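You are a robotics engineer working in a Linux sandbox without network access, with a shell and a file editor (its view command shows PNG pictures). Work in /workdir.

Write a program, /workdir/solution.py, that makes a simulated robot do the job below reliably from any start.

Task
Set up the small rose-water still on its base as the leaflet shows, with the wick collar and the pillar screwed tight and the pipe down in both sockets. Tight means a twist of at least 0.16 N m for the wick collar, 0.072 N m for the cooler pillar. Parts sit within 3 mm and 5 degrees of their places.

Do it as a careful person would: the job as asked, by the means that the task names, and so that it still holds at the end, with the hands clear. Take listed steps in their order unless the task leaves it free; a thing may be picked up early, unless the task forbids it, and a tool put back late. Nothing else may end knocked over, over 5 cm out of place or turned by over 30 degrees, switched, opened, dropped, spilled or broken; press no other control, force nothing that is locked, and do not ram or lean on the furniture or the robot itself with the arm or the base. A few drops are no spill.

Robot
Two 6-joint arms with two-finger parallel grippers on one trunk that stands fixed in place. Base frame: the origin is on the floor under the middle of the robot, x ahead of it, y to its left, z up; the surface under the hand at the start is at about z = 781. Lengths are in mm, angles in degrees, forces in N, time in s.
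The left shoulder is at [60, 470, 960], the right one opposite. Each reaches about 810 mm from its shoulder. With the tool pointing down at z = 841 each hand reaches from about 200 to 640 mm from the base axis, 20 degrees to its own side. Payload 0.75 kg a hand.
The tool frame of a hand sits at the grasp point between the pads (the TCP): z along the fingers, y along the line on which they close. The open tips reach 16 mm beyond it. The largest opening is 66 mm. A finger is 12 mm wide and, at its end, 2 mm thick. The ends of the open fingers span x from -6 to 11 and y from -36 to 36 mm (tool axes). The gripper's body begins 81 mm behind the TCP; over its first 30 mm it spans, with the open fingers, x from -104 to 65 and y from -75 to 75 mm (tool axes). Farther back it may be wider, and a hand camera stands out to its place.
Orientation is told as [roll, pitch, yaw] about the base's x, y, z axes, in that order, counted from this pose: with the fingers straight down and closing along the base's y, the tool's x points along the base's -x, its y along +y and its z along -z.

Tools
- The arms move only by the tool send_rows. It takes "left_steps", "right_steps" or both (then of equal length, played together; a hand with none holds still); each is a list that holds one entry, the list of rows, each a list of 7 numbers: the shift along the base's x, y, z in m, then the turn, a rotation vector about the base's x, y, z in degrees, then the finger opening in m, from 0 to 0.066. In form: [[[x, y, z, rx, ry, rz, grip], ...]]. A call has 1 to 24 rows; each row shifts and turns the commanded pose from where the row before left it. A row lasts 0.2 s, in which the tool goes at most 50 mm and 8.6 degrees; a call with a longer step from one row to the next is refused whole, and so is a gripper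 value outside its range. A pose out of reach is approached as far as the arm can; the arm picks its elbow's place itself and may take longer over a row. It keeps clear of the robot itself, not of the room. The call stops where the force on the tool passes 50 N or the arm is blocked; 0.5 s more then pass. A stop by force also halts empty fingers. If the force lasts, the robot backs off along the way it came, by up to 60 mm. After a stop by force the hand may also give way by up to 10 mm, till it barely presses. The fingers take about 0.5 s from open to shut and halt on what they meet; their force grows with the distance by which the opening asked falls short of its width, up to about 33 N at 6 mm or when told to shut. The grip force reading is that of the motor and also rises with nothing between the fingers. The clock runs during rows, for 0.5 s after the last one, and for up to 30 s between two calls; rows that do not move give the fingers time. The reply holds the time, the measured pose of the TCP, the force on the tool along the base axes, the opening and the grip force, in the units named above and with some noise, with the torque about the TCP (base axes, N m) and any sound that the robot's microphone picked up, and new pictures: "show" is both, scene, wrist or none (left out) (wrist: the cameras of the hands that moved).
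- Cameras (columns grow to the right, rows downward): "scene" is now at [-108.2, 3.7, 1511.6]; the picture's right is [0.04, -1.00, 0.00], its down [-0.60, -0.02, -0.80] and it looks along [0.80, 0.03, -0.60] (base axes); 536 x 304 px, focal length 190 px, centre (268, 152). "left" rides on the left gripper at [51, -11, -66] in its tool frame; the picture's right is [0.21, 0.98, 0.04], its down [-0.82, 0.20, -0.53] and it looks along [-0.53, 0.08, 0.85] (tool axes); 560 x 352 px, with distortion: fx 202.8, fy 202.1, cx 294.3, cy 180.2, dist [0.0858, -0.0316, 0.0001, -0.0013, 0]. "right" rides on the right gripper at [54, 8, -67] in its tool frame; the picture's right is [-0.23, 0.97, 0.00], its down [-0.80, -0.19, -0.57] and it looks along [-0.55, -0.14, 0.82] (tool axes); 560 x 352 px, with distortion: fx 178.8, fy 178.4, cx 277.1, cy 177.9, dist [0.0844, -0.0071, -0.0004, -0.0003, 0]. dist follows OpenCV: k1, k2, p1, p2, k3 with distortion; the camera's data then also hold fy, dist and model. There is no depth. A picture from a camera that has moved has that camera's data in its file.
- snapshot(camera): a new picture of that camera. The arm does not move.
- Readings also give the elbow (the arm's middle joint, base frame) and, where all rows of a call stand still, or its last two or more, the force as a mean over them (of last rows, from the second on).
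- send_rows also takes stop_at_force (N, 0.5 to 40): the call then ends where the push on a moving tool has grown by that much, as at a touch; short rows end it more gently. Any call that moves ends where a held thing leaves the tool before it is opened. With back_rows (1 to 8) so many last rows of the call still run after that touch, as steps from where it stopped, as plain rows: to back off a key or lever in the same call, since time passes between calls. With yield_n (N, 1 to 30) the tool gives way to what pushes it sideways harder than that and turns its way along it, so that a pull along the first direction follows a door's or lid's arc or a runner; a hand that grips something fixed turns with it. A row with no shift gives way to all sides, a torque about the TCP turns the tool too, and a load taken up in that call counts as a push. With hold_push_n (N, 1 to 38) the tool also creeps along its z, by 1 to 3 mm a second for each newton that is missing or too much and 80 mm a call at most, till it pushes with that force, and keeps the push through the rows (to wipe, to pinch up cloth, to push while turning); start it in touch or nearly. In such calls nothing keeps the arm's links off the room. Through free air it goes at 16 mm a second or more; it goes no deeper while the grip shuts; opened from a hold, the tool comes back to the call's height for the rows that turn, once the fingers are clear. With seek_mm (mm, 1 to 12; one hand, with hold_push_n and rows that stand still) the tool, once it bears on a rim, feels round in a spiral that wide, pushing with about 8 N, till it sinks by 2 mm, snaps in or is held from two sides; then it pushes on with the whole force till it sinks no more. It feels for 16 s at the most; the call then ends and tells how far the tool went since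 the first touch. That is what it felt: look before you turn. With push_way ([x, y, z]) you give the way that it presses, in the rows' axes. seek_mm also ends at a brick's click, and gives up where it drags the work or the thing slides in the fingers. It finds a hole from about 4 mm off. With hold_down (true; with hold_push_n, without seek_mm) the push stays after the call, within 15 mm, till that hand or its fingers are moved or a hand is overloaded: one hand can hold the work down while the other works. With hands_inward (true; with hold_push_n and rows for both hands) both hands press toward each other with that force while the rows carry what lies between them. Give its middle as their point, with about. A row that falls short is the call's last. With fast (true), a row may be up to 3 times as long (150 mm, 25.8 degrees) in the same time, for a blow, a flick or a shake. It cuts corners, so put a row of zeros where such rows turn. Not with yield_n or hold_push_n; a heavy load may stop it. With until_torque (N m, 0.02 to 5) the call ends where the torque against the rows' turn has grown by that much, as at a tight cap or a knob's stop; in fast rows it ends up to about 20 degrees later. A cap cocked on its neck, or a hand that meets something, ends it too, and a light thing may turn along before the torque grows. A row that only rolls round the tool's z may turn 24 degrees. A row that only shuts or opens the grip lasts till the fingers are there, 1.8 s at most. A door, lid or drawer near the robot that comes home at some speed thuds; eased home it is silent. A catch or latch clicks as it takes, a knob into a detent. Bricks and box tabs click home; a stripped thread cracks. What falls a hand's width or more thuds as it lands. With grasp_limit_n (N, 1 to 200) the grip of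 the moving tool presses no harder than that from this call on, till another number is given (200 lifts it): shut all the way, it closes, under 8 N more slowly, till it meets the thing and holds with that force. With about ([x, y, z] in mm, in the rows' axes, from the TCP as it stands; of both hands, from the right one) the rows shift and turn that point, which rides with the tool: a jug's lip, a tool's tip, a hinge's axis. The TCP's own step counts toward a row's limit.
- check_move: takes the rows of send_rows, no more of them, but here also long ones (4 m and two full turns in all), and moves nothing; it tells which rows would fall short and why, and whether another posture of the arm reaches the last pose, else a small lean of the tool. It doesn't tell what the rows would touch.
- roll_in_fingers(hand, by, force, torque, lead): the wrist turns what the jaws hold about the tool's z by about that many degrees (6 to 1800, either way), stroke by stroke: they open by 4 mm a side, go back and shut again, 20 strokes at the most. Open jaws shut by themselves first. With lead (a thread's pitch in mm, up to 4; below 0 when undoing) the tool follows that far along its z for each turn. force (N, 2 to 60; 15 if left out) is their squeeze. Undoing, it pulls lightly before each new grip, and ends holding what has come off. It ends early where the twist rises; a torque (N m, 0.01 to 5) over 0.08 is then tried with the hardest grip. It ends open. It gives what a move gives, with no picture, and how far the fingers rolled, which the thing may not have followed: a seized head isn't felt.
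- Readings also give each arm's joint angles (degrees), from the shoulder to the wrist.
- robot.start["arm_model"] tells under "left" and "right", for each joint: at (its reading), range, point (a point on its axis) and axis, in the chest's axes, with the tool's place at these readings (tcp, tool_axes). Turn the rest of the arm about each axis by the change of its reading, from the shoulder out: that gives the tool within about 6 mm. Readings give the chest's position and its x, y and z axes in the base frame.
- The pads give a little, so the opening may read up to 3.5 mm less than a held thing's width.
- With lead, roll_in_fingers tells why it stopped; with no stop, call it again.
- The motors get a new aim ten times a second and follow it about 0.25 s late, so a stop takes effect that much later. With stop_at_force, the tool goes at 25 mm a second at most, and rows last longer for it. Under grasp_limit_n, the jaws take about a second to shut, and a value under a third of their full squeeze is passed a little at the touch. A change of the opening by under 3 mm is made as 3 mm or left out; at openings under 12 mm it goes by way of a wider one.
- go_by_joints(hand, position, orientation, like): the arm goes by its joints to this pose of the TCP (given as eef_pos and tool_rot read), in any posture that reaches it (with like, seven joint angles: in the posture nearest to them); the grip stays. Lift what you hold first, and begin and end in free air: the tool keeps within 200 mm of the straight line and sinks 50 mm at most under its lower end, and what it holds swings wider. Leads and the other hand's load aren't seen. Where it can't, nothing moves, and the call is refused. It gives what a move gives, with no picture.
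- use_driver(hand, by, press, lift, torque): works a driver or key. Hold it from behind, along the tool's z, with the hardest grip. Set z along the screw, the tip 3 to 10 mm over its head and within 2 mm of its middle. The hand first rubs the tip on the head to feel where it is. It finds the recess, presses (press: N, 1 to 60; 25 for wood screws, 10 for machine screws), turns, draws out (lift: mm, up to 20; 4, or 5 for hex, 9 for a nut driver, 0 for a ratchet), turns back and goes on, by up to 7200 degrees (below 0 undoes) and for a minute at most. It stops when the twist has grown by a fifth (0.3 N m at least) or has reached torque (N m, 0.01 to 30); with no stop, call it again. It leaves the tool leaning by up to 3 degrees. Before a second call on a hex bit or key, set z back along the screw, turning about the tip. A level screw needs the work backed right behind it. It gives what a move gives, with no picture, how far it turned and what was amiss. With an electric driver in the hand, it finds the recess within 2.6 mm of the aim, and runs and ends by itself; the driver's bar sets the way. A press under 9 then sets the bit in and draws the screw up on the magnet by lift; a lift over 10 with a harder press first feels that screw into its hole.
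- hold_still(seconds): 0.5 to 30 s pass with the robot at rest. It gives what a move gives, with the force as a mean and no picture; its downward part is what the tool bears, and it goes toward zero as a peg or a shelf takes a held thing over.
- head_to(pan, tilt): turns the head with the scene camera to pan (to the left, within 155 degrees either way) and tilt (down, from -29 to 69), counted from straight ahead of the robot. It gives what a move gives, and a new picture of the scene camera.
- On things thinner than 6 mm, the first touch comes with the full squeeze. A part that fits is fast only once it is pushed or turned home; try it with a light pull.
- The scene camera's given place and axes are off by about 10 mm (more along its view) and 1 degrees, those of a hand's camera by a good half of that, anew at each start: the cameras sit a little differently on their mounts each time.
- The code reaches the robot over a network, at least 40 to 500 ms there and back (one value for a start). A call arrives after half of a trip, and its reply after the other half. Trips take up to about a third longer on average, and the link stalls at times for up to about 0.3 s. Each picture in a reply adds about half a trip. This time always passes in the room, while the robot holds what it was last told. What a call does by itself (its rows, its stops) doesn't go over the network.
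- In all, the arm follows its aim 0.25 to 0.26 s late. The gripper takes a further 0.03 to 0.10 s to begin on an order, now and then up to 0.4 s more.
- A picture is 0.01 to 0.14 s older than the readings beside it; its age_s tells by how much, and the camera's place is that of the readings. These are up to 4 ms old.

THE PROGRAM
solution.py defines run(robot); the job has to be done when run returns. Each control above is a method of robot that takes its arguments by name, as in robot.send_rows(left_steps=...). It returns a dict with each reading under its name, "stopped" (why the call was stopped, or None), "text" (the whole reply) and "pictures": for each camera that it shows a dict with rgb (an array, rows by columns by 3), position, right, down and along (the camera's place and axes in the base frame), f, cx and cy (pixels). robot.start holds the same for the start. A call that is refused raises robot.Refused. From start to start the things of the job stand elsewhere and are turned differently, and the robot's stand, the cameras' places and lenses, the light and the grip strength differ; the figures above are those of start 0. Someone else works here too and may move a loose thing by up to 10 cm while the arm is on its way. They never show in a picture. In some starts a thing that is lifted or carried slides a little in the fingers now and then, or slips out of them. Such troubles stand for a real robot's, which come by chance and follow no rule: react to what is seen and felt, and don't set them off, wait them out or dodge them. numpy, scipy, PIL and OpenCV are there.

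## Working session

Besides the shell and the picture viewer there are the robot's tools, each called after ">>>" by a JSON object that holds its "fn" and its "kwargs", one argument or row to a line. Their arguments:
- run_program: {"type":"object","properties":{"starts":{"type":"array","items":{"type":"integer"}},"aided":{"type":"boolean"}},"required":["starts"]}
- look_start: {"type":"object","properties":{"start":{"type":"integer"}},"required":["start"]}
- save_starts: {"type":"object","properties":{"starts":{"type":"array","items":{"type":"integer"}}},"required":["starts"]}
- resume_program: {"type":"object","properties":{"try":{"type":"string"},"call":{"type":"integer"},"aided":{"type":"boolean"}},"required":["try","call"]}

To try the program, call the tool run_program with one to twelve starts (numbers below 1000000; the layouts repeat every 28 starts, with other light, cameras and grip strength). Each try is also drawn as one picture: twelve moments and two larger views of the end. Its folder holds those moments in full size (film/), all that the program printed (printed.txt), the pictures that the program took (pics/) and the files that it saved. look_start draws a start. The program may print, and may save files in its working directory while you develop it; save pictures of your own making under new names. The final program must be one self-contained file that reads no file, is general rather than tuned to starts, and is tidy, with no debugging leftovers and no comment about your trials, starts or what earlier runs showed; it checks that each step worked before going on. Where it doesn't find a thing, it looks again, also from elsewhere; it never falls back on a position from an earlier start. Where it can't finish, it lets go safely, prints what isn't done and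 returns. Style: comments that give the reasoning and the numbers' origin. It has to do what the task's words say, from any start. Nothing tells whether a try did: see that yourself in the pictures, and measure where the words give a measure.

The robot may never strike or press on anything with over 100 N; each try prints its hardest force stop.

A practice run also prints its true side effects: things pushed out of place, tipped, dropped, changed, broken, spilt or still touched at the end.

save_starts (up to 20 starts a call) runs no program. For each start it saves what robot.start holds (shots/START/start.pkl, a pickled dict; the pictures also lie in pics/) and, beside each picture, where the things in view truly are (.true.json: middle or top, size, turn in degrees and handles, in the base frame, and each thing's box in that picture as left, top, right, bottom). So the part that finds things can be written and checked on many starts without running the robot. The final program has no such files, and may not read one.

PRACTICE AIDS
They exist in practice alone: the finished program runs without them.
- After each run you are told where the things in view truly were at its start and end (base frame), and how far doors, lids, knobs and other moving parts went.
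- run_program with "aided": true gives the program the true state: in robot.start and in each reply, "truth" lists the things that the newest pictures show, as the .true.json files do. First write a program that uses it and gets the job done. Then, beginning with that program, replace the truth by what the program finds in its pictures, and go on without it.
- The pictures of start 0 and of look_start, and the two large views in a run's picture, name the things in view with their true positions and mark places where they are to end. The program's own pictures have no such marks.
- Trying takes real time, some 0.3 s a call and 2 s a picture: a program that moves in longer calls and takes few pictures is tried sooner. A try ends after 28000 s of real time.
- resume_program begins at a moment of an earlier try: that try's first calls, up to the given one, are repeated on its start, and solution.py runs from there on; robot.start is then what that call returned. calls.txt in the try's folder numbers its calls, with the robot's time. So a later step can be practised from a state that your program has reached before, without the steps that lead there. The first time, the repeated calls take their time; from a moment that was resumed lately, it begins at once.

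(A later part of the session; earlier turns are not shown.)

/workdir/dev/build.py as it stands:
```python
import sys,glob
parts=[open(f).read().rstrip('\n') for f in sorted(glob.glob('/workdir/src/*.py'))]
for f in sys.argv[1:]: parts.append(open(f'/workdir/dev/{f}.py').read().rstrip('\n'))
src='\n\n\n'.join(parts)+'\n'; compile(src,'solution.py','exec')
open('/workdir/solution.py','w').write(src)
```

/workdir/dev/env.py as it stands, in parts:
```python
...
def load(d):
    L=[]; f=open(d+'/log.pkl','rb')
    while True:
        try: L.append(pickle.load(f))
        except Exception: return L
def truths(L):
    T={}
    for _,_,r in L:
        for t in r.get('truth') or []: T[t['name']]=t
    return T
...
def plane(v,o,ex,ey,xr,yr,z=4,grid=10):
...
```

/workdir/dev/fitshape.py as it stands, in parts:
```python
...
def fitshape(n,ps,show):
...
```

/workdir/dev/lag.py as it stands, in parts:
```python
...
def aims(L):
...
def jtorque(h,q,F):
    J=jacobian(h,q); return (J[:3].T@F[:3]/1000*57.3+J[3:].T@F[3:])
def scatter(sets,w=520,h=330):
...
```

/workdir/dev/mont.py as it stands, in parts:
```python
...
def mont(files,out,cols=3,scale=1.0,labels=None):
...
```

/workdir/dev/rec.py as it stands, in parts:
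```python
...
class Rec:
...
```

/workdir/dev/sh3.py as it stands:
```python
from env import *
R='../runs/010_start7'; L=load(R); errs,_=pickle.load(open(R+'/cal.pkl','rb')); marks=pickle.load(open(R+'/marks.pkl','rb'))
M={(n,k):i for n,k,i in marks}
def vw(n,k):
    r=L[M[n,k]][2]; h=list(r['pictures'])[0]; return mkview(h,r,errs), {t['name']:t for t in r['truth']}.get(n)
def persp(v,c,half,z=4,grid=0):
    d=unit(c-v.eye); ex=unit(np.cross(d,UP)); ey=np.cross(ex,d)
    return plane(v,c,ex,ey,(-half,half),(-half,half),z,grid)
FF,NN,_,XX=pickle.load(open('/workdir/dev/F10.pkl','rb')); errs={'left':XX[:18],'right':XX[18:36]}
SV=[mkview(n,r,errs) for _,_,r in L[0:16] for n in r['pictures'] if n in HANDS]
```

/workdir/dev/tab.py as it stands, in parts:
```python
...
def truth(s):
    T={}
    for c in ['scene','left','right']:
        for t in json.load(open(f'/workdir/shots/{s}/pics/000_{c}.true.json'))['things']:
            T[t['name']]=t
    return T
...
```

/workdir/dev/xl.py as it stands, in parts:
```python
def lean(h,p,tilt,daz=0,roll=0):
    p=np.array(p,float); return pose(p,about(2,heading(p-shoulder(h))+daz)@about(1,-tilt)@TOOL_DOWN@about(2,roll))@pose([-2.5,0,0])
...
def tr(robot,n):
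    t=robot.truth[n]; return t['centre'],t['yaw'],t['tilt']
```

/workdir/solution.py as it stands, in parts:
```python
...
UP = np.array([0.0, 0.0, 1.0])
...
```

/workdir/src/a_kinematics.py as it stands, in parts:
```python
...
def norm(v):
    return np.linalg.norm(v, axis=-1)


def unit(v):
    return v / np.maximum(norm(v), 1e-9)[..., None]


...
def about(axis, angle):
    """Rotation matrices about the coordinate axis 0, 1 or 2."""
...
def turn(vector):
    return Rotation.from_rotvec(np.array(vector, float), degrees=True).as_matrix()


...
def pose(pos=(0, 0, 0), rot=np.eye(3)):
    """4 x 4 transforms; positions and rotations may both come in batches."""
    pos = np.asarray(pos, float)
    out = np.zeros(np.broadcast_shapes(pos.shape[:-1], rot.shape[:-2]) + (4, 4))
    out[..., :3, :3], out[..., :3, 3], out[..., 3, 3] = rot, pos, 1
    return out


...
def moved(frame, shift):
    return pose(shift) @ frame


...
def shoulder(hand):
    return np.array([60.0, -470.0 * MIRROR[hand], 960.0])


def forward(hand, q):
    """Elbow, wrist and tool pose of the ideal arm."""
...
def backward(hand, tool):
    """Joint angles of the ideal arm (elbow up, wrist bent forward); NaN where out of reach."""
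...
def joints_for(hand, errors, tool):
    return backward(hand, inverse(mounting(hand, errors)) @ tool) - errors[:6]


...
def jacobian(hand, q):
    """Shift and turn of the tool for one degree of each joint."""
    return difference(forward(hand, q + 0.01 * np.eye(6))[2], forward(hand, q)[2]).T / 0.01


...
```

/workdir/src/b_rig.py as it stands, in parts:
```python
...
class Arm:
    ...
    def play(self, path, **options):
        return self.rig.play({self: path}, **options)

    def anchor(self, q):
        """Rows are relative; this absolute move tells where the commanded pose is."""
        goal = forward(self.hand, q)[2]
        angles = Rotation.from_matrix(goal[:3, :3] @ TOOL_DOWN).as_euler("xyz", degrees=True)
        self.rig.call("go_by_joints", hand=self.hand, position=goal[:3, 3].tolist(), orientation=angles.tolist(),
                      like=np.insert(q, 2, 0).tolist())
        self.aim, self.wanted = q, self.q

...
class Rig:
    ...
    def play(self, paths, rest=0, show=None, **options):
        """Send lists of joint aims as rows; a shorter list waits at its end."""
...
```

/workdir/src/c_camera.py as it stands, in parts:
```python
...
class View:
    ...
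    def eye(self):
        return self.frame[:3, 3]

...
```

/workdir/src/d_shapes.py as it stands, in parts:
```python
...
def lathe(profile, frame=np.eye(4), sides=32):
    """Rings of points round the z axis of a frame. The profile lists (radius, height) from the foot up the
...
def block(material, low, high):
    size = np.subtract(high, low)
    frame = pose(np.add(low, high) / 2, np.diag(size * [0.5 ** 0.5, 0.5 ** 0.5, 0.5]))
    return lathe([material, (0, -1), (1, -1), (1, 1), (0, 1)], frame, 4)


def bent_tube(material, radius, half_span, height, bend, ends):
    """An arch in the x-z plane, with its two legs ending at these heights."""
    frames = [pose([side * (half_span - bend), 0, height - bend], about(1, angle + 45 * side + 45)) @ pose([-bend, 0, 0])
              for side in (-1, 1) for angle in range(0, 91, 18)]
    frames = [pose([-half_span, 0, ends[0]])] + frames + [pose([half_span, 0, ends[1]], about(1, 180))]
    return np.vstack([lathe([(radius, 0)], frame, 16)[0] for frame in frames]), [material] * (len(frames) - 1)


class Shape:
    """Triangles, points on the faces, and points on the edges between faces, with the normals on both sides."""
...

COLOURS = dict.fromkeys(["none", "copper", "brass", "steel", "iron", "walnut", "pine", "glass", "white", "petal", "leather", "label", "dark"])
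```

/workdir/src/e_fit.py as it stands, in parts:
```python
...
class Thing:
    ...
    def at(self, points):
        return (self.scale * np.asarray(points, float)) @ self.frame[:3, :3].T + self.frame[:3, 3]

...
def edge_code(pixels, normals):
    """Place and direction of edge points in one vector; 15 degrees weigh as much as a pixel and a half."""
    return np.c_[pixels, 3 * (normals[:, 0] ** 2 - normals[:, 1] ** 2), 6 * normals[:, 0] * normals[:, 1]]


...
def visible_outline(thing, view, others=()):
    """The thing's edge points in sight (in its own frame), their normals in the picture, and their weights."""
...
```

View /workdir/dev/m1.png

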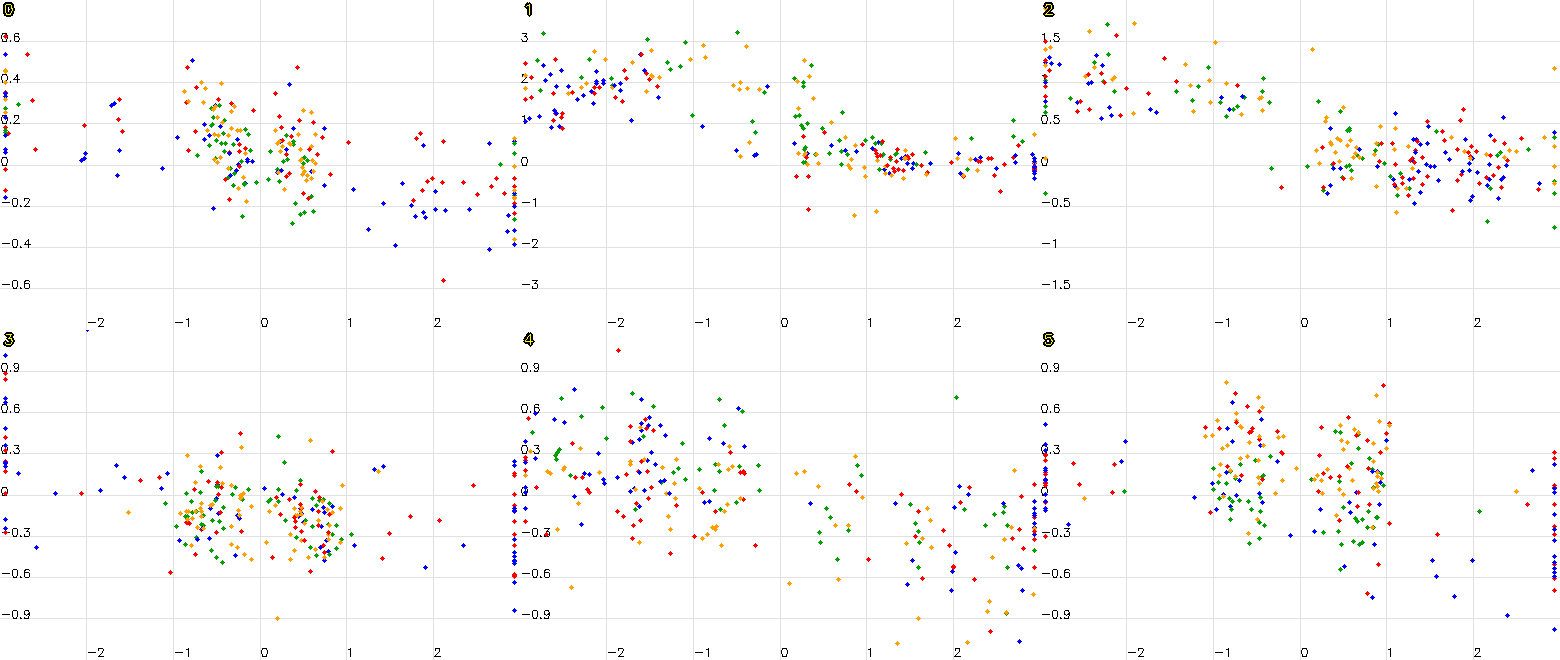

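```bash
cd /workdir/dev; python3 - <<'E'
from lag import *
D=aims(load('../runs/010_start7')); e=np.array([d['q']-d['A'][-1] for d in D]); c=np.array([(d['h']=='right')+2*(d['gf']>20) for d in D]); T=np.array([jtorque(d['h'],d['q'],d['F']) for d in D])
mont(scatter([(e[:,j],T[:,j],c,(-r,r),(-t,t)) for j,(r,t) in enumerate([(.9,2),(3.6,16),(1.8,8),(1.2,.8),(1.2,.8),(1.2,.2)])],440,260),'m1.png',3,1)
for d in D[20:58]:
    if d['h']=='left': print(d['i'],len(d['A'])-1,'daim',(d['A'][-1]-d['A'][0]).round(2),'dq',(d['q']-d['q0']).round(2),'e',(d['q']-d['A'][-1]).round(2))
E
```

```text
35 5 daim [ 0.14  4.18  1.21 -0.39 -4.45  0.02] dq [-0.02  2.44  1.14 -0.58 -3.69  0.52] e [-0.04  0.27 -0.14 -0.16  0.48  0.26]
36 3 daim [0. 0. 0. 0. 0. 0.] dq [ 0.01 -0.02  0.33 -0.01 -0.53 -0.02] e [-0.03  0.25  0.18 -0.17 -0.05  0.24]
37 9 daim [ -0.38 -16.17 -15.34   0.72  29.65  -0.83] dq [  0.04 -14.53 -14.54   0.49  29.46  -0.59] e [ 0.39  1.89  0.99 -0.41 -0.23  0.49]
38 7 daim [-29.29  -2.49   3.81   1.27  -0.83  -8.01] dq [-29.14  -2.73   3.29   1.32  -0.66  -8.11] e [ 0.54  1.65  0.46 -0.37 -0.06  0.39]
39 4 daim [ -0.43   6.89   8.56   0.52 -14.23  -0.76] dq [ -0.46   5.28   7.66   0.41 -13.4   -0.47] e [ 0.5   0.04 -0.43 -0.48  0.77  0.68]
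40 2 daim [ 0.05  2.23  2.67  0.2  -4.52 -0.43] dq [-0.26  1.99  3.11  0.59 -4.91 -1.02] e [ 0.19 -0.2   0.01 -0.09  0.38  0.09]
41 4 daim [ 0.43  2.95  1.43 -0.56 -4.19  0.69] dq [ 0.41  3.19  1.24 -0.8  -4.05  1.  ] e [ 0.18  0.05 -0.18 -0.33  0.52  0.39]
42 5 daim [0. 0. 0. 0. 0. 0.] dq [-0.    0.02  0.16 -0.13 -0.35  0.07] e [ 0.17  0.07 -0.02 -0.46  0.17  0.46]
43 5 daim [-0.2  -4.26 -2.38  0.71  4.74 -0.71] dq [-0.18 -2.02 -1.18  0.84  4.04 -0.98] e [ 0.19  2.31  1.18 -0.33 -0.53  0.19]
44 5 daim [  0.03  -7.14 -10.87  -0.61  18.     0.87] dq [ -0.13  -7.34 -10.71  -0.4   18.     0.32] e [ 0.03  2.11  1.34 -0.12 -0.53 -0.36]
45 14 daim [ 51.2   23.45 -41.    -1.36  17.88   8.64] dq [ 51.23  21.92 -41.31  -1.31  18.19   8.88] e [ 0.06  0.58  1.02 -0.07 -0.22 -0.12]
52 14 daim [-51.17 -23.98  41.2    1.4  -17.74  -8.43] dq [-50.95 -22.02  39.84   1.18 -17.25  -8.28] e [ 0.27  2.54 -0.34 -0.29  0.26  0.03]
53 5 daim [  0.08   6.94  10.58  -0.72 -16.37   0.52] dq [ -0.09   4.71  10.64  -0.48 -15.93   0.3 ] e [ 0.11  0.3  -0.29 -0.05  0.7  -0.19]
54 1 daim [ 0.22  1.72  0.63  0.19 -1.92 -0.23] dq [ 0.13  1.66  0.93 -0.17 -2.53  0.3 ] e [ 0.01  0.24  0.02 -0.4   0.09  0.34]
55 1 daim [ 0.01  0.27 -0.53  0.46  0.54 -0.58] dq [ 0.03  0.37  0.1   0.58  0.1  -0.82] e [ 0.03  0.34  0.65 -0.28 -0.35  0.09]
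56 1 daim [-0.04 -0.64 -0.54 -0.62  0.14  0.71] dq [-0.    0.03 -0.6  -0.32  0.7   0.49] e [ 0.07  1.01  0.59  0.02  0.22 -0.12]
57 6 daim [-0.05  3.12  2.93  0.19 -5.44 -0.47] dq [ 0.03  2.36  2.04 -0.07 -4.91  0.1 ] e [ 0.14  0.25 -0.29 -0.24  0.74  0.45]
58 3 daim [0. 0. 0. 0. 0. 0.] dq [-0.02  0.03  0.04  0.09 -0.11 -0.09] e [ 0.13  0.28 -0.25 -0.16  0.63  0.36]
59 7 daim [ -0.16 -11.31 -13.34   0.43  22.91   0.2 ] dq [ -0.1   -9.56 -11.88   0.36  21.75  -0.21] e [ 0.19  2.02  1.21 -0.23 -0.53 -0.05]
60 5 daim [  1.58  22.02 -28.99  -1.74   8.19   8.25] dq [  1.28  20.06 -28.96  -1.46   8.3    7.82] e [-0.12  0.06  1.24  0.05 -0.42 -0.48]
61 3 daim [ 0.13  2.66  7.97 -0.04 -9.83  0.37] dq [ 0.21  2.76  6.65 -0.19 -9.11  0.78] e [-0.03  0.16 -0.08 -0.1   0.3  -0.07]
62 2 daim [-0.15  1.09  2.69  0.32 -3.68 -0.7 ] dq [ 0.06  1.47  2.3  -0.02 -3.42 -0.09] e [ 0.18  0.54 -0.46 -0.44  0.57  0.55]
63 3 daim [-0.25  1.37  2.58  0.28 -4.21 -0.31] dq [-0.14  1.23  2.72  0.34 -4.09 -0.47] e [ 0.29  0.4  -0.33 -0.38  0.69  0.39]
64 5 daim [0. 0. 0. 0. 0. 0.] dq [-0.07  0.03  0.02  0.07 -0.08 -0.14] e [ 0.22  0.43 -0.31 -0.31  0.61  0.25]
65 5 daim [-0.01 -2.91 -3.03 -0.39  4.12  0.35] dq [-0.07 -0.12 -1.93 -0.02  3.45 -0.11] e [ 0.15  3.22  0.79  0.05 -0.07 -0.2 ]
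66 4 daim [ 0.02 -3.44 -9.99  0.02 13.43 -0.04] dq [-0.07 -3.61 -9.88  0.01 13.27 -0.19] e [ 0.07  3.05  0.89  0.04 -0.22 -0.35]
67 14 daim [ 49.84   2.15 -11.71   0.14   9.56   0.48] dq [ 49.87   0.37 -11.59  -0.1    9.68   0.9 ] e [ 0.1   1.27  1.01 -0.19 -0.1   0.07]
```

View /workdir/dev/m1.png

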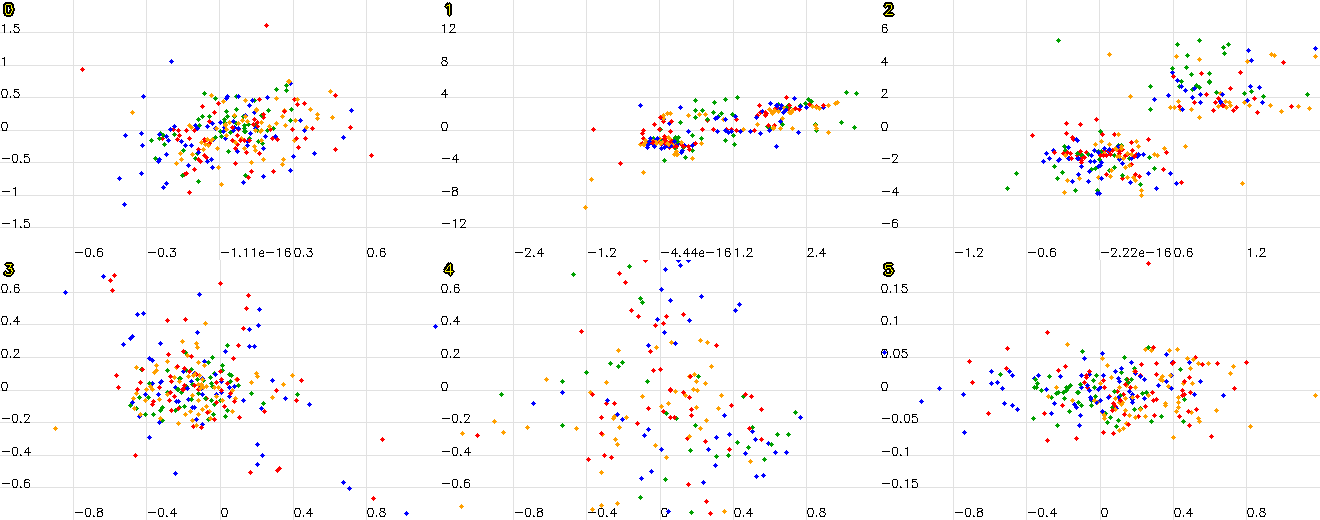

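```bash
cd /workdir; cat > dev/x4.py <<'E'
def run(robot):
    robot=Rec(robot); rig=Rig(robot); A=rig.arms['right']; B=rig.arms['left']
    q0=A.joints_for(lean('right',[560,-60,960],35)); q1=B.joints_for(lean('left',[430,330,960],10))
    B.anchor(q1-[0,6,0,0,0,0]); A.anchor(q0-[0,6,0,0,0,0])
    def P(d,**o): rig.play({A:[A.aim+x for x in d],B:[B.aim+x for x in d]},**o)
    P([np.array([2,3,2,-2,-2,2.])*k for k in (1,2)])
    for k in range(4): P([np.zeros(6)])
    for s in (1,-1,1):
        for k in range(30): P([s*np.array([.06,.12,.08,.08,.08,.08])])
    for rep in range(2):
        P([np.array([0,-3,-2,0,2,0.])*k for k in (1,2)])
        for k in range(24):
            rig.play({a:[backward(a.hand,moved(forward(a.hand,a.aim)[2],[0,0,-3]))] for a in (A,B)})
E
python3 dev/build.py rec xl x4
```

```text
(no output)
```

>>> {"fn": "run_program", "kwargs": {
  "starts": [7],
  "aided": true
}}

```text
start 7: the program ran to its end; ended at 160 s after 147 calls; force stops 0; side effects: none; picture: runs/011_start7/film.png
truly, at the start (base frame, mm): still base middle [515.0, -14.0, 795.0], turned -83.0 degrees; spirit burner middle [385.0, 233.0, 818.0], turned -12.0 degrees; stove ring middle [434.0, 374.0, 835.0], turned 147.0 degrees; still pot middle [553.0, 399.0, 843.0], turned 126.0 degrees; petal basket middle [464.0, 267.0, 830.0], turned -61.0 degrees; onion head middle [598.0, 248.0, 841.0], turned -161.0 degrees; receiver bottle middle [392.0, -406.0, 838.0], turned 159.0 degrees; drip funnel middle [378.0, -283.0, 804.0], turned 130.0 degrees; cooler drum middle [485.0, -289.0, 832.0], turned -93.0 degrees; swan neck pipe middle [592.0, -349.0, 824.0], turned -91.0 degrees; wick collar middle [357.0, -338.0, 813.0], turned 42.0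 degrees; cooler pillar middle [518.0, -422.0, 864.0], turned -9.0 degrees; still cooler board middle [480.0, -348.0, 802.0], turned -91.0 degrees
truly, at the end (base frame, mm): still base middle [515.0, -14.0, 795.0], turned -83.0 degrees; spirit burner middle [385.0, 233.0, 818.0], turned -12.0 degrees; stove ring middle [434.0, 374.0, 835.0], turned 147.0 degrees; still pot middle [553.0, 399.0, 843.0], turned 126.0 degrees; petal basket middle [464.0, 267.0, 830.0], turned -61.0 degrees; onion head middle [598.0, 248.0, 841.0], turned -161.0 degrees; receiver bottle middle [392.0, -406.0, 838.0], turned 159.0 degrees; drip funnel middle [378.0, -283.0, 804.0], turned 130.0 degrees; cooler drum middle [485.0, -289.0, 832.0], turned -93.0 degrees; wick collar middle [357.0, -338.0, 813.0], turned 42.0 degrees; cooler pillar middle [518.0, -422.0, 864.0], turned -9.0 degrees; still pot board middle [494.0, 334.0, 789.0], turned -88.0 degrees; still cooler board middle [480.0, -348.0, 802.0], turned -91.0 degrees; leaflet middle [816.0, -257.0, 911.0], turned -97.0 degrees; sugar loaf middle [908.0, 42.0, 892.0], turned 100.0 degrees; small green t-shirt middle [369.0, 719.0, 813.0], its own corners (two of the hem, then the upper outer ends) [[352.0, 670.0, 785.0], [353.0, 736.0, 785.0], [343.0, 803.0, 785.0], [410.0, 656.0, 785.0]], the middle of its top edge [380.0, 775.0, 806.0], 20% lying open
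```

```bash
cd /workdir/dev; python3 - <<'E'
from lag import *
D=aims(load(sorted(glob.glob('../runs/*_start7'))[-1])); e=np.array([d['q']-d['A'][-1] for d in D]); c=np.array([(d['h']=='right') for d in D]); i=np.array([d['i'] for d in D])
mont(scatter([(i,e[:,j],c,(0,150),(-r,r)) for j,r in enumerate([.8,4,2,1.2,1.2,1.2])],560,300),'m1.png',3,1)
E
```

```text
(no output)
```

View /workdir/dev/m1.png

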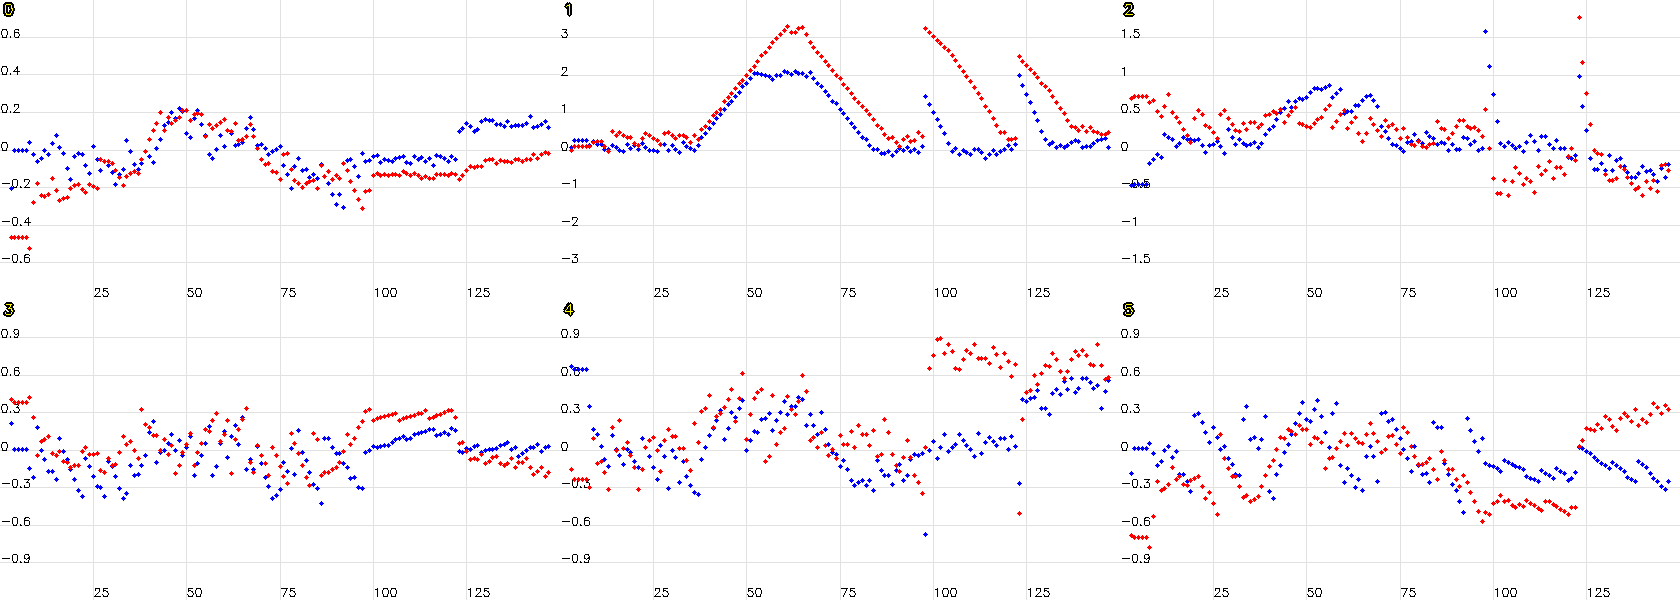

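```bash
cd /workdir/dev; python3 - <<'E'
from lag import *
def eff(d): return np.linalg.solve(jacobian(d['h'],d['q'])[:3,:3],(forward(d['h'],d['q'])[2]-forward(d['h'],d['A'][-1])[2])[:3,3])
D=aims(load('../runs/011_start7')); e=np.array([eff(d) for d in D]); c=np.array([(d['h']=='right') for d in D]); i=np.array([d['i'] for d in D])
S=[(i,e[:,j],c,(0,150),(-r,r)) for j,r in enumerate([.8,4,2])]
D=aims(load('../runs/010_start7')); e=np.array([eff(d) for d in D]); dq=np.array([d['q']-d['q0'] for d in D]); ld=np.array([d['gf']>20 for d in D])
def lev(d):
    el,w,t=forward(d['h'],d['q']); r=[norm((p-shoulder(d['h']))[:2]) for p in (w,(t@[0,0,-130,1])[:3])]; re=(el-shoulder(d['h']))[:2]@unit((w-shoulder(d['h']))[:2]); return [r[0],r[0],r[1]-re]
lv=np.array([lev(d) for d in D])
for j,r in enumerate([.8,4,2]):
    m=abs(dq[:,j])>[.15,.7,.7][j]; S.append((lv[m,j],e[m,j],((dq[:,j]>0)+2*ld)[m],(0,600),(-r,r)))
mont(scatter(S,560,300),'m1.png',3,1)
E
```

```text
(no output)
```

View /workdir/dev/m1.png

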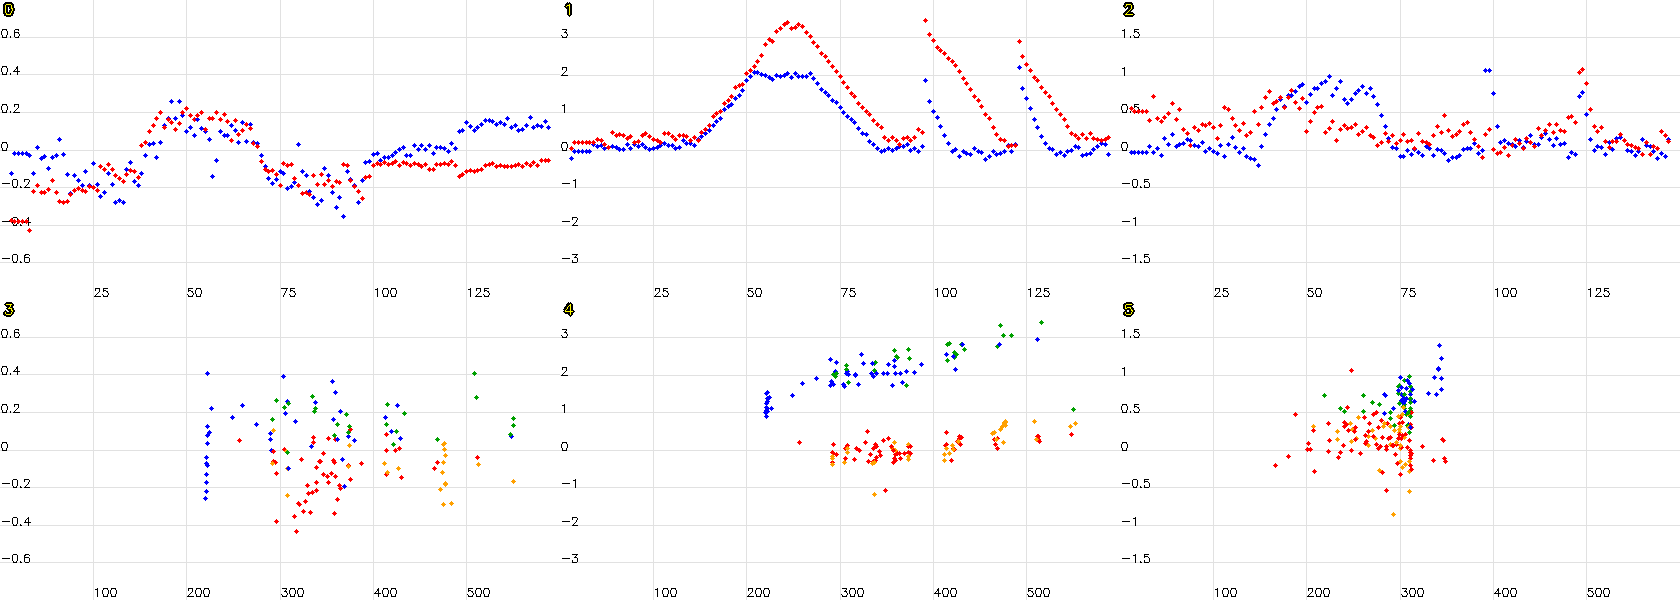

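```bash
cd /workdir
cd dev; python3 - <<'E'
from tab import *
for s in (7,2,4,16,17,21,24,0,1,3):
    T=truth(s); print(s,[(n[6:9],T[n]['size'],T[n]['yaw']) for n in ('still pot board','still cooler board') if n in T],[(n[:8],T[n]['centre'][:2],T[n]['yaw']) for n in('swan neck pipe','cooler drum','cooler pillar') if n in T],T['still base']['size'][0],T['swan neck pipe']['size'])
E
cd ..; python3 - <<'E'
s=open('src/d_shapes.py').read()
s=s[:s.index('COLOURS = ')]+'''COLOURS = dict.fromkeys(["none", "copper", "brass", "steel", "iron", "walnut", "pine", "glass", "white", "petal", "leather", "label", "dark"])

# Sizes are measured from close pictures of the kit. A kit as a whole may be some percent larger or smaller.
BASE_TOP = 20.0
BURNER_WELL, BOTTLE_WELL, STUD = (-73.0, 0.0), (90.0, 0.0), (90.0, 56.0)
EYE = np.array([0.0, 56.0, 27.3])      # the lower mouth of the drum's eye
PIPE_HALF_SPAN, PIPE_HEIGHT, PIPE_STEP = 81.5, 74.0, 26.0
SHAPES = {
    "base": Shape(
        block("walnut", (-159, -81.7, 0), (159, 81.7, BASE_TOP)),
        block("label", (-3.5, -69, BASE_TOP), (79, -51, BASE_TOP + 0.4)),
        lathe(["brass", (56, 0), (56, 5), (51, 5), (51, 0)], pose([*BURNER_WELL, BASE_TOP])),
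        lathe(["white", (30, 0.1), (26.7, 0.1)], pose([*BURNER_WELL, BASE_TOP])),
        lathe(["white", (24.7, 0.1), (21.4, 0.1)], pose([*BOTTLE_WELL, BASE_TOP])),
        lathe(["brass", (3, 0), (3, 12.5), (0, 12.5)], pose([*STUD, BASE_TOP]), 12)),
    "burner": Shape(lathe(["brass", (0, 0), (25, 0), (25, 24), (22.5, 26), (10, 26.5), (10, 35.5), (7.3, 36),
                           (7.3, 27), (0, 27)])),
    "collar": Shape(lathe(["steel", (0, 11), (10, 11), (10, 0), (14.3, 0), (14.3, 13), (3.9, 15.2), (3.9, 20.7),
                           (2.8, 20.7), "white", (2.8, 25.5), (0, 25.5)])),
    "ring": Shape(lathe(["iron", (45, 0), (48.7, 0), (48.7, 68.3), (45, 68.3), (45, 0)])),
    "pot": Shape(lathe(["copper", (0, 0), (42.6, 0), (42.6, 7.6), (49.9, 7.6), (53.7, 21.7), (55.5, 33.2), "brass",
                        (55.5, 34.6), "copper", (50, 47), (43.5, 57), (31, 64.6), (28.2, 67.2), (28.2, 84.6),
                        (25.4, 84.6), "steel", (24.6, 67), "dark", (21.2, 67), (0, 20)])),
    "basket": Shape(lathe(["steel", (0, 0), (18.1, 0), (20.7, 3.4), (20.7, 29), (23.7, 29), (23.7, 31.9), (20.2, 31.9),
                           "petal", (19, 28.5), (2.3, 26.4), "steel", (2.3, 46), (5.6, 46), (5.6, 58.8), (0, 58.8)])),
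    "head": Shape(lathe(["copper", (0, 0), (22.7, 0), (22.7, 9.6), (29.8, 9.6), (29.8, 11.6), (25, 11.6), (34.3, 23.1),
                         (37.6, 31), (37.5, 35), (35, 40), (22.7, 52.3), (10.7, 63.6), "brass", (10.7, 80.8),
                         (7.7, 80.8), (5.5, 77.4), "dark", (5.5, 62), (0, 62)])),
    "pillar": Shape(lathe(["brass", (0, 0), (8.3, 0), (8.3, 8.1), "walnut", (8.3, 123.5), "brass", (8.3, 131),
                           "walnut", (4.6, 131), (4.6, 158.5), (2.7, 161.7), (0, 161.7)], sides=20)),
    "bottle": Shape(lathe(["glass", (0, 0), (20, 0), (20, 16.8), "white", (20, 36.7), "glass", (20, 44.7), (16.2, 52.6),
                           (9.8, 59.5), (9.8, 66), (11.2, 74.5), (7.8, 74.5), (7.8, 59.5)])),
    "funnel": Shape(lathe(["brass", (3.4, 0), (4.2, 0), (5.9, 5.9), (5.9, 15.6), (9.7, 15.6), (20.7, 30.4), (20.7, 39.7),
                           (20.2, 39.7), (20.2, 30.6), (5.3, 17), "dark", (3.4, 0)])),
    "drum": Shape(
        lathe(["brass", (0, 0), (3.5, 0), (3.5, 13.3), "copper", (28, 13.3), (28, 18.3), "brass", (28, 20.1), "copper",
               (28, 61.7), "brass", (28, 63.5), "copper", (28, 69), (10.7, 71.5), "brass", (10.7, 86.8), (7.6, 86.8),
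               (5.5, 83.7), "dark", (5.5, 68), (0, 68)]),
        lathe(["brass", (4.9, 0), (9.4, 0), (9.4, 27), (4.9, 27), "dark", (4.9, 0)], pose(EYE), 20),
        block("brass", (-2, 28, 32), (2, 47, 50))),
    "pipe": Shape(
        bent_tube("copper", 4.6, PIPE_HALF_SPAN, PIPE_HEIGHT, 20, (PIPE_STEP, 0)),
        lathe(["leather", (4.6, -25), (8.6, -25), (8.6, 25), (4.6, 25)], pose([0, 0, PIPE_HEIGHT], about(1, 90)), 20)),
}
'''
open('src/d_shapes.py','w').write(s)
s=open('src/e_fit.py').read()
s+='''

def fit(thing, views, spread, others=(), pivot=None, tolerance=3.0):
    """Draw the thing's outline onto the nearest edges of the pictures. `spread` is how far its shift (3),
    its turn about the pivot (3) and its size (in percent) may be off. Returns the share of the outline that
    the pictures bear out, and the outline's length in pixels."""
    pivot = thing.shape.middle if pivot is None else pivot
    stiffness = np.maximum(spread, 1e-3) ** -2.0
    total, matched, length = np.zeros(7), 0, 0
    for step in range(12):
        if step % 6 == 0:
            outlines = [(view, *visible_outline(thing, view, others)) for view in views]
        width = max(0.6, tolerance * 0.75 ** step)
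        normal, pull, matched, length = np.diag(stiffness), -stiffness * total, 0, 0
        for view, local, across, weight in outlines:
            points = thing.at(local)
            pixels = view.pixels(points)
            tree, strength = view.edges
            distance, index = tree.query(edge_code(pixels, across))
            slope = ((view.pixels(points + 0.1 * np.eye(3)[:, None]) - pixels) * across).sum(-1).T / 0.1
            lever = points - thing.at(pivot)
            slope = np.c_[slope, np.radians(np.cross(lever, slope)), (lever * slope).sum(1) / 100]
            trust = weight * np.minimum(strength[index] / 10, 1) / (1 + (distance / width / 1.5) ** 2) ** 2
            # Neighbouring pixels share their errors, so about ten count as one measurement.
            weighted = slope.T * trust / (10 * width ** 2)
            normal = normal + weighted @ slope
            pull = pull + weighted @ ((tree.data[index, :2] - pixels) * across).sum(1)
            matched += weight @ ((distance < 1.6) * np.minimum(strength[index] / 6, 1))
            length += weight.sum()
        change = np.linalg.solve(normal, pull)
        total += change
        place, rot = thing.at(pivot) + change[:3], turn(change[3:6]) @ thing.frame[:3, :3]
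        thing.scale *= 1 + change[6] / 100
        thing.frame = pose(place - rot @ pivot * thing.scale, rot)
    return matched / max(length, 1), length
'''
open('src/e_fit.py','w').write(s)
E
cat > dev/tr.py <<'E'
TN={'base':'still base','burner':'spirit burner','collar':'wick collar','ring':'stove ring','pot':'still pot','basket':'petal basket','head':'onion head','pillar':'cooler pillar','bottle':'receiver bottle','funnel':'drip funnel','drum':'cooler drum','pipe':'swan neck pipe'}
def tthing(n,T):
    t=T[TN[n]]; s=T['still base']['size'][0]/318; Rz=about(2,t['yaw'])
    if n=='funnel' and t['foot_top_z'][0]<=T['still base']['foot_top_z'][0]+2: Rz=Rz@about(0,t['tilt'] if t['tilt']>20 else 180)
    return Thing(n,pose(np.array(t['centre'])-s*Rz@SHAPES[n].middle,Rz),s)
E
cat >> dev/env.py <<'E'
exec(open('/workdir/dev/tr.py').read())
def overlay(v,ts,half,z,others=(),c=None):
    ts=ts if isinstance(ts,list) else [ts]
    c=ts[0].middle if c is None else c; d=unit(c-v.eye); ex=unit(np.cross(d,UP)); ey=np.cross(ex,d); im=plane(v,c,ex,ey,(-half,half),(-half,half),z,0)
    for k,t in enumerate(ts):
        p=t.at(visible_outline(t,v,[o for o in [*ts,*others] if o is not t])[0])-v.eye; p=p[p@d>1]; p=p*(norm(c-v.eye)/(p@d))[:,None]
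        for x,y in zip(p@ex,p@ey): cv2.circle(im,(int((x+half)*z*4),int((half-y)*z*4)),3,[(255,255,0),(0,255,0),(255,0,255)][k%3],-1,cv2.LINE_AA,2)
    return im
E
cd dev; python3 - <<'E'
from sh3 import *
T=truths(L[:17]); ims=[]
for n in TN:
    t=tthing(n,T); m=t.middle; t0=time.time(); r=fit(t,SV,[4,4,4,0,0,2,3]); print(n,np.round(r,2),(t.middle-m).round(1),round(t.scale,3),round(time.time()-t0,2))
    if n=='base':
        v=vw('cooler drum','lifted')[0]; ims+=[overlay(SV[2],t,65,3.5,c=t.at([-73,0,20])),overlay(v,t,60,3.8,c=t.at([70,0,20])),overlay(SV[3],t,65,3.5,c=t.at([70,0,20])),overlay(SV[14],t,170,1.35)]
    if n=='pipe': ims+=[overlay(SV[14],t,95,2.4),overlay(SV[16],t,95,2.4)]
mont(ims,'m1.png',3,1)
E
```

```text
7 [('coo', [235.0, 293.0, 49.0], -91.0)] [('swan nec', [592.0, -349.0], -91.0), ('cooler d', [485.0, -289.0], -93.0), ('cooler p', [518.0, -422.0], -9.0)] 323.0 [180.0, 19.0, 84.0]
2 [('pot', [248.0, 296.0, 22.0], -79.0), ('coo', [228.0, 285.0, 47.0], -70.0)] [('swan nec', [569.0, 410.0], -70.0), ('cooler d', [451.0, 429.0], -70.0), ('cooler p', [526.0, 319.0], -92.0)] 313.0 [175.0, 18.0, 81.0]
4 [('coo', [227.0, 284.0, 47.0], 90.0)] [('swan nec', [330.0, 295.0], 90.0), ('cooler d', [434.0, 237.0], 90.0), ('cooler p', [401.0, 365.0], 98.0)] 313.0 [174.0, 18.0, 81.0]
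16 [('coo', [234.0, 293.0, 49.0], 125.0)] [('swan nec', [393.0, 329.0], 119.0), ('cooler d', [521.0, 349.0], 122.0), ('cooler p', [417.0, 436.0], 172.0)] 322.0 [180.0, 19.0, 84.0]
17 [('pot', [228.0, 294.0, 23.0], 85.0)] [('swan nec', [413.0, 314.0], 80.0), ('cooler d', [510.0, 237.0], 77.0), ('cooler p', [499.0, 374.0], 14.0)] 324.0 [181.0, 19.0, 84.0]
21 [('pot', [223.0, 289.0, 22.0], -179.0), ('coo', [240.0, 300.0, 50.0], 98.0)] [('swan nec', [317.0, 198.0], 98.0), ('cooler d', [435.0, 154.0], 98.0), ('cooler p', [381.0, 282.0], -67.0)] 330.0 [184.0, 19.0, 85.0]
24 [('pot', [224.0, 295.0, 24.0], 83.0), ('coo', [236.0, 295.0, 49.0], 102.0)] [('swan nec', [407.0, 351.0], 102.0), ('cooler d', [526.0, 317.0], 102.0), ('cooler p', [464.0, 439.0], -68.0)] 324.0 [181.0, 19.0, 84.0]
0 [('pot', [223.0, 290.0, 21.0], -89.0), ('coo', [238.0, 297.0, 50.0], -96.0)] [('swan nec', [545.0, -466.0], -96.0), ('cooler d', [442.0, -396.0], -96.0), ('cooler p', [464.0, -533.0], 101.0)] 327.0 [182.0, 19.0, 85.0]
1 [('pot', [239.0, 316.0, 21.0], -84.0), ('coo', [223.0, 279.0, 47.0], -89.0)] [('swan nec', [634.0, -361.0], -89.0), ('cooler d', [530.0, -307.0], -84.0), ('cooler p', [566.0, -432.0], 123.0)] 307.0 [171.0, 18.0, 80.0]
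3 [('pot', [258.0, 281.0, 21.0], -81.0), ('coo', [230.0, 288.0, 48.0], -85.0)] [('swan nec', [623.0, -258.0], -85.0), ('cooler d', [513.0, -210.0], -85.0), ('cooler p', [558.0, -336.0], 45.0)] 317.0 [177.0, 18.0, 82.0]
base [    0.86 22011.3 ] [ 1.   0.6 -0.7] 1.01 0.86
burner [   0.67 2170.22] [ 1.4 -0.3  1.7] 0.996 0.07
collar [   0.63 1467.79] [ 2.8 -0.   0.2] 1.012 0.08
ring [   0.82 5091.6 ] [ 1.  -0.3  2.1] 1.007 0.1
pot [   0.67 6592.88] [0.7 0.3 1. ] 1.012 0.16
basket [   0.62 3636.5 ] [ 0.9 -0.5  0.8] 1.011 0.1
head [   0.61 3031.14] [1.3 0.6 1.1] 1.016 0.12
pillar [   0.69 2432.43] [2.8 0.8 0.8] 1.009 0.09
bottle [   0.71 2836.25] [ 2.9 -0.3  1.2] 1.011 0.08
funnel [   0.84 2946.86] [ 2.7 -0.1  0.6] 1.029 0.08
drum [   0.7  7432.85] [2.4 0.1 0.5] 1.023 0.17
pipe [   0.68 3355.05] [2.7 0.5 0.4] 1.016 0.1
```

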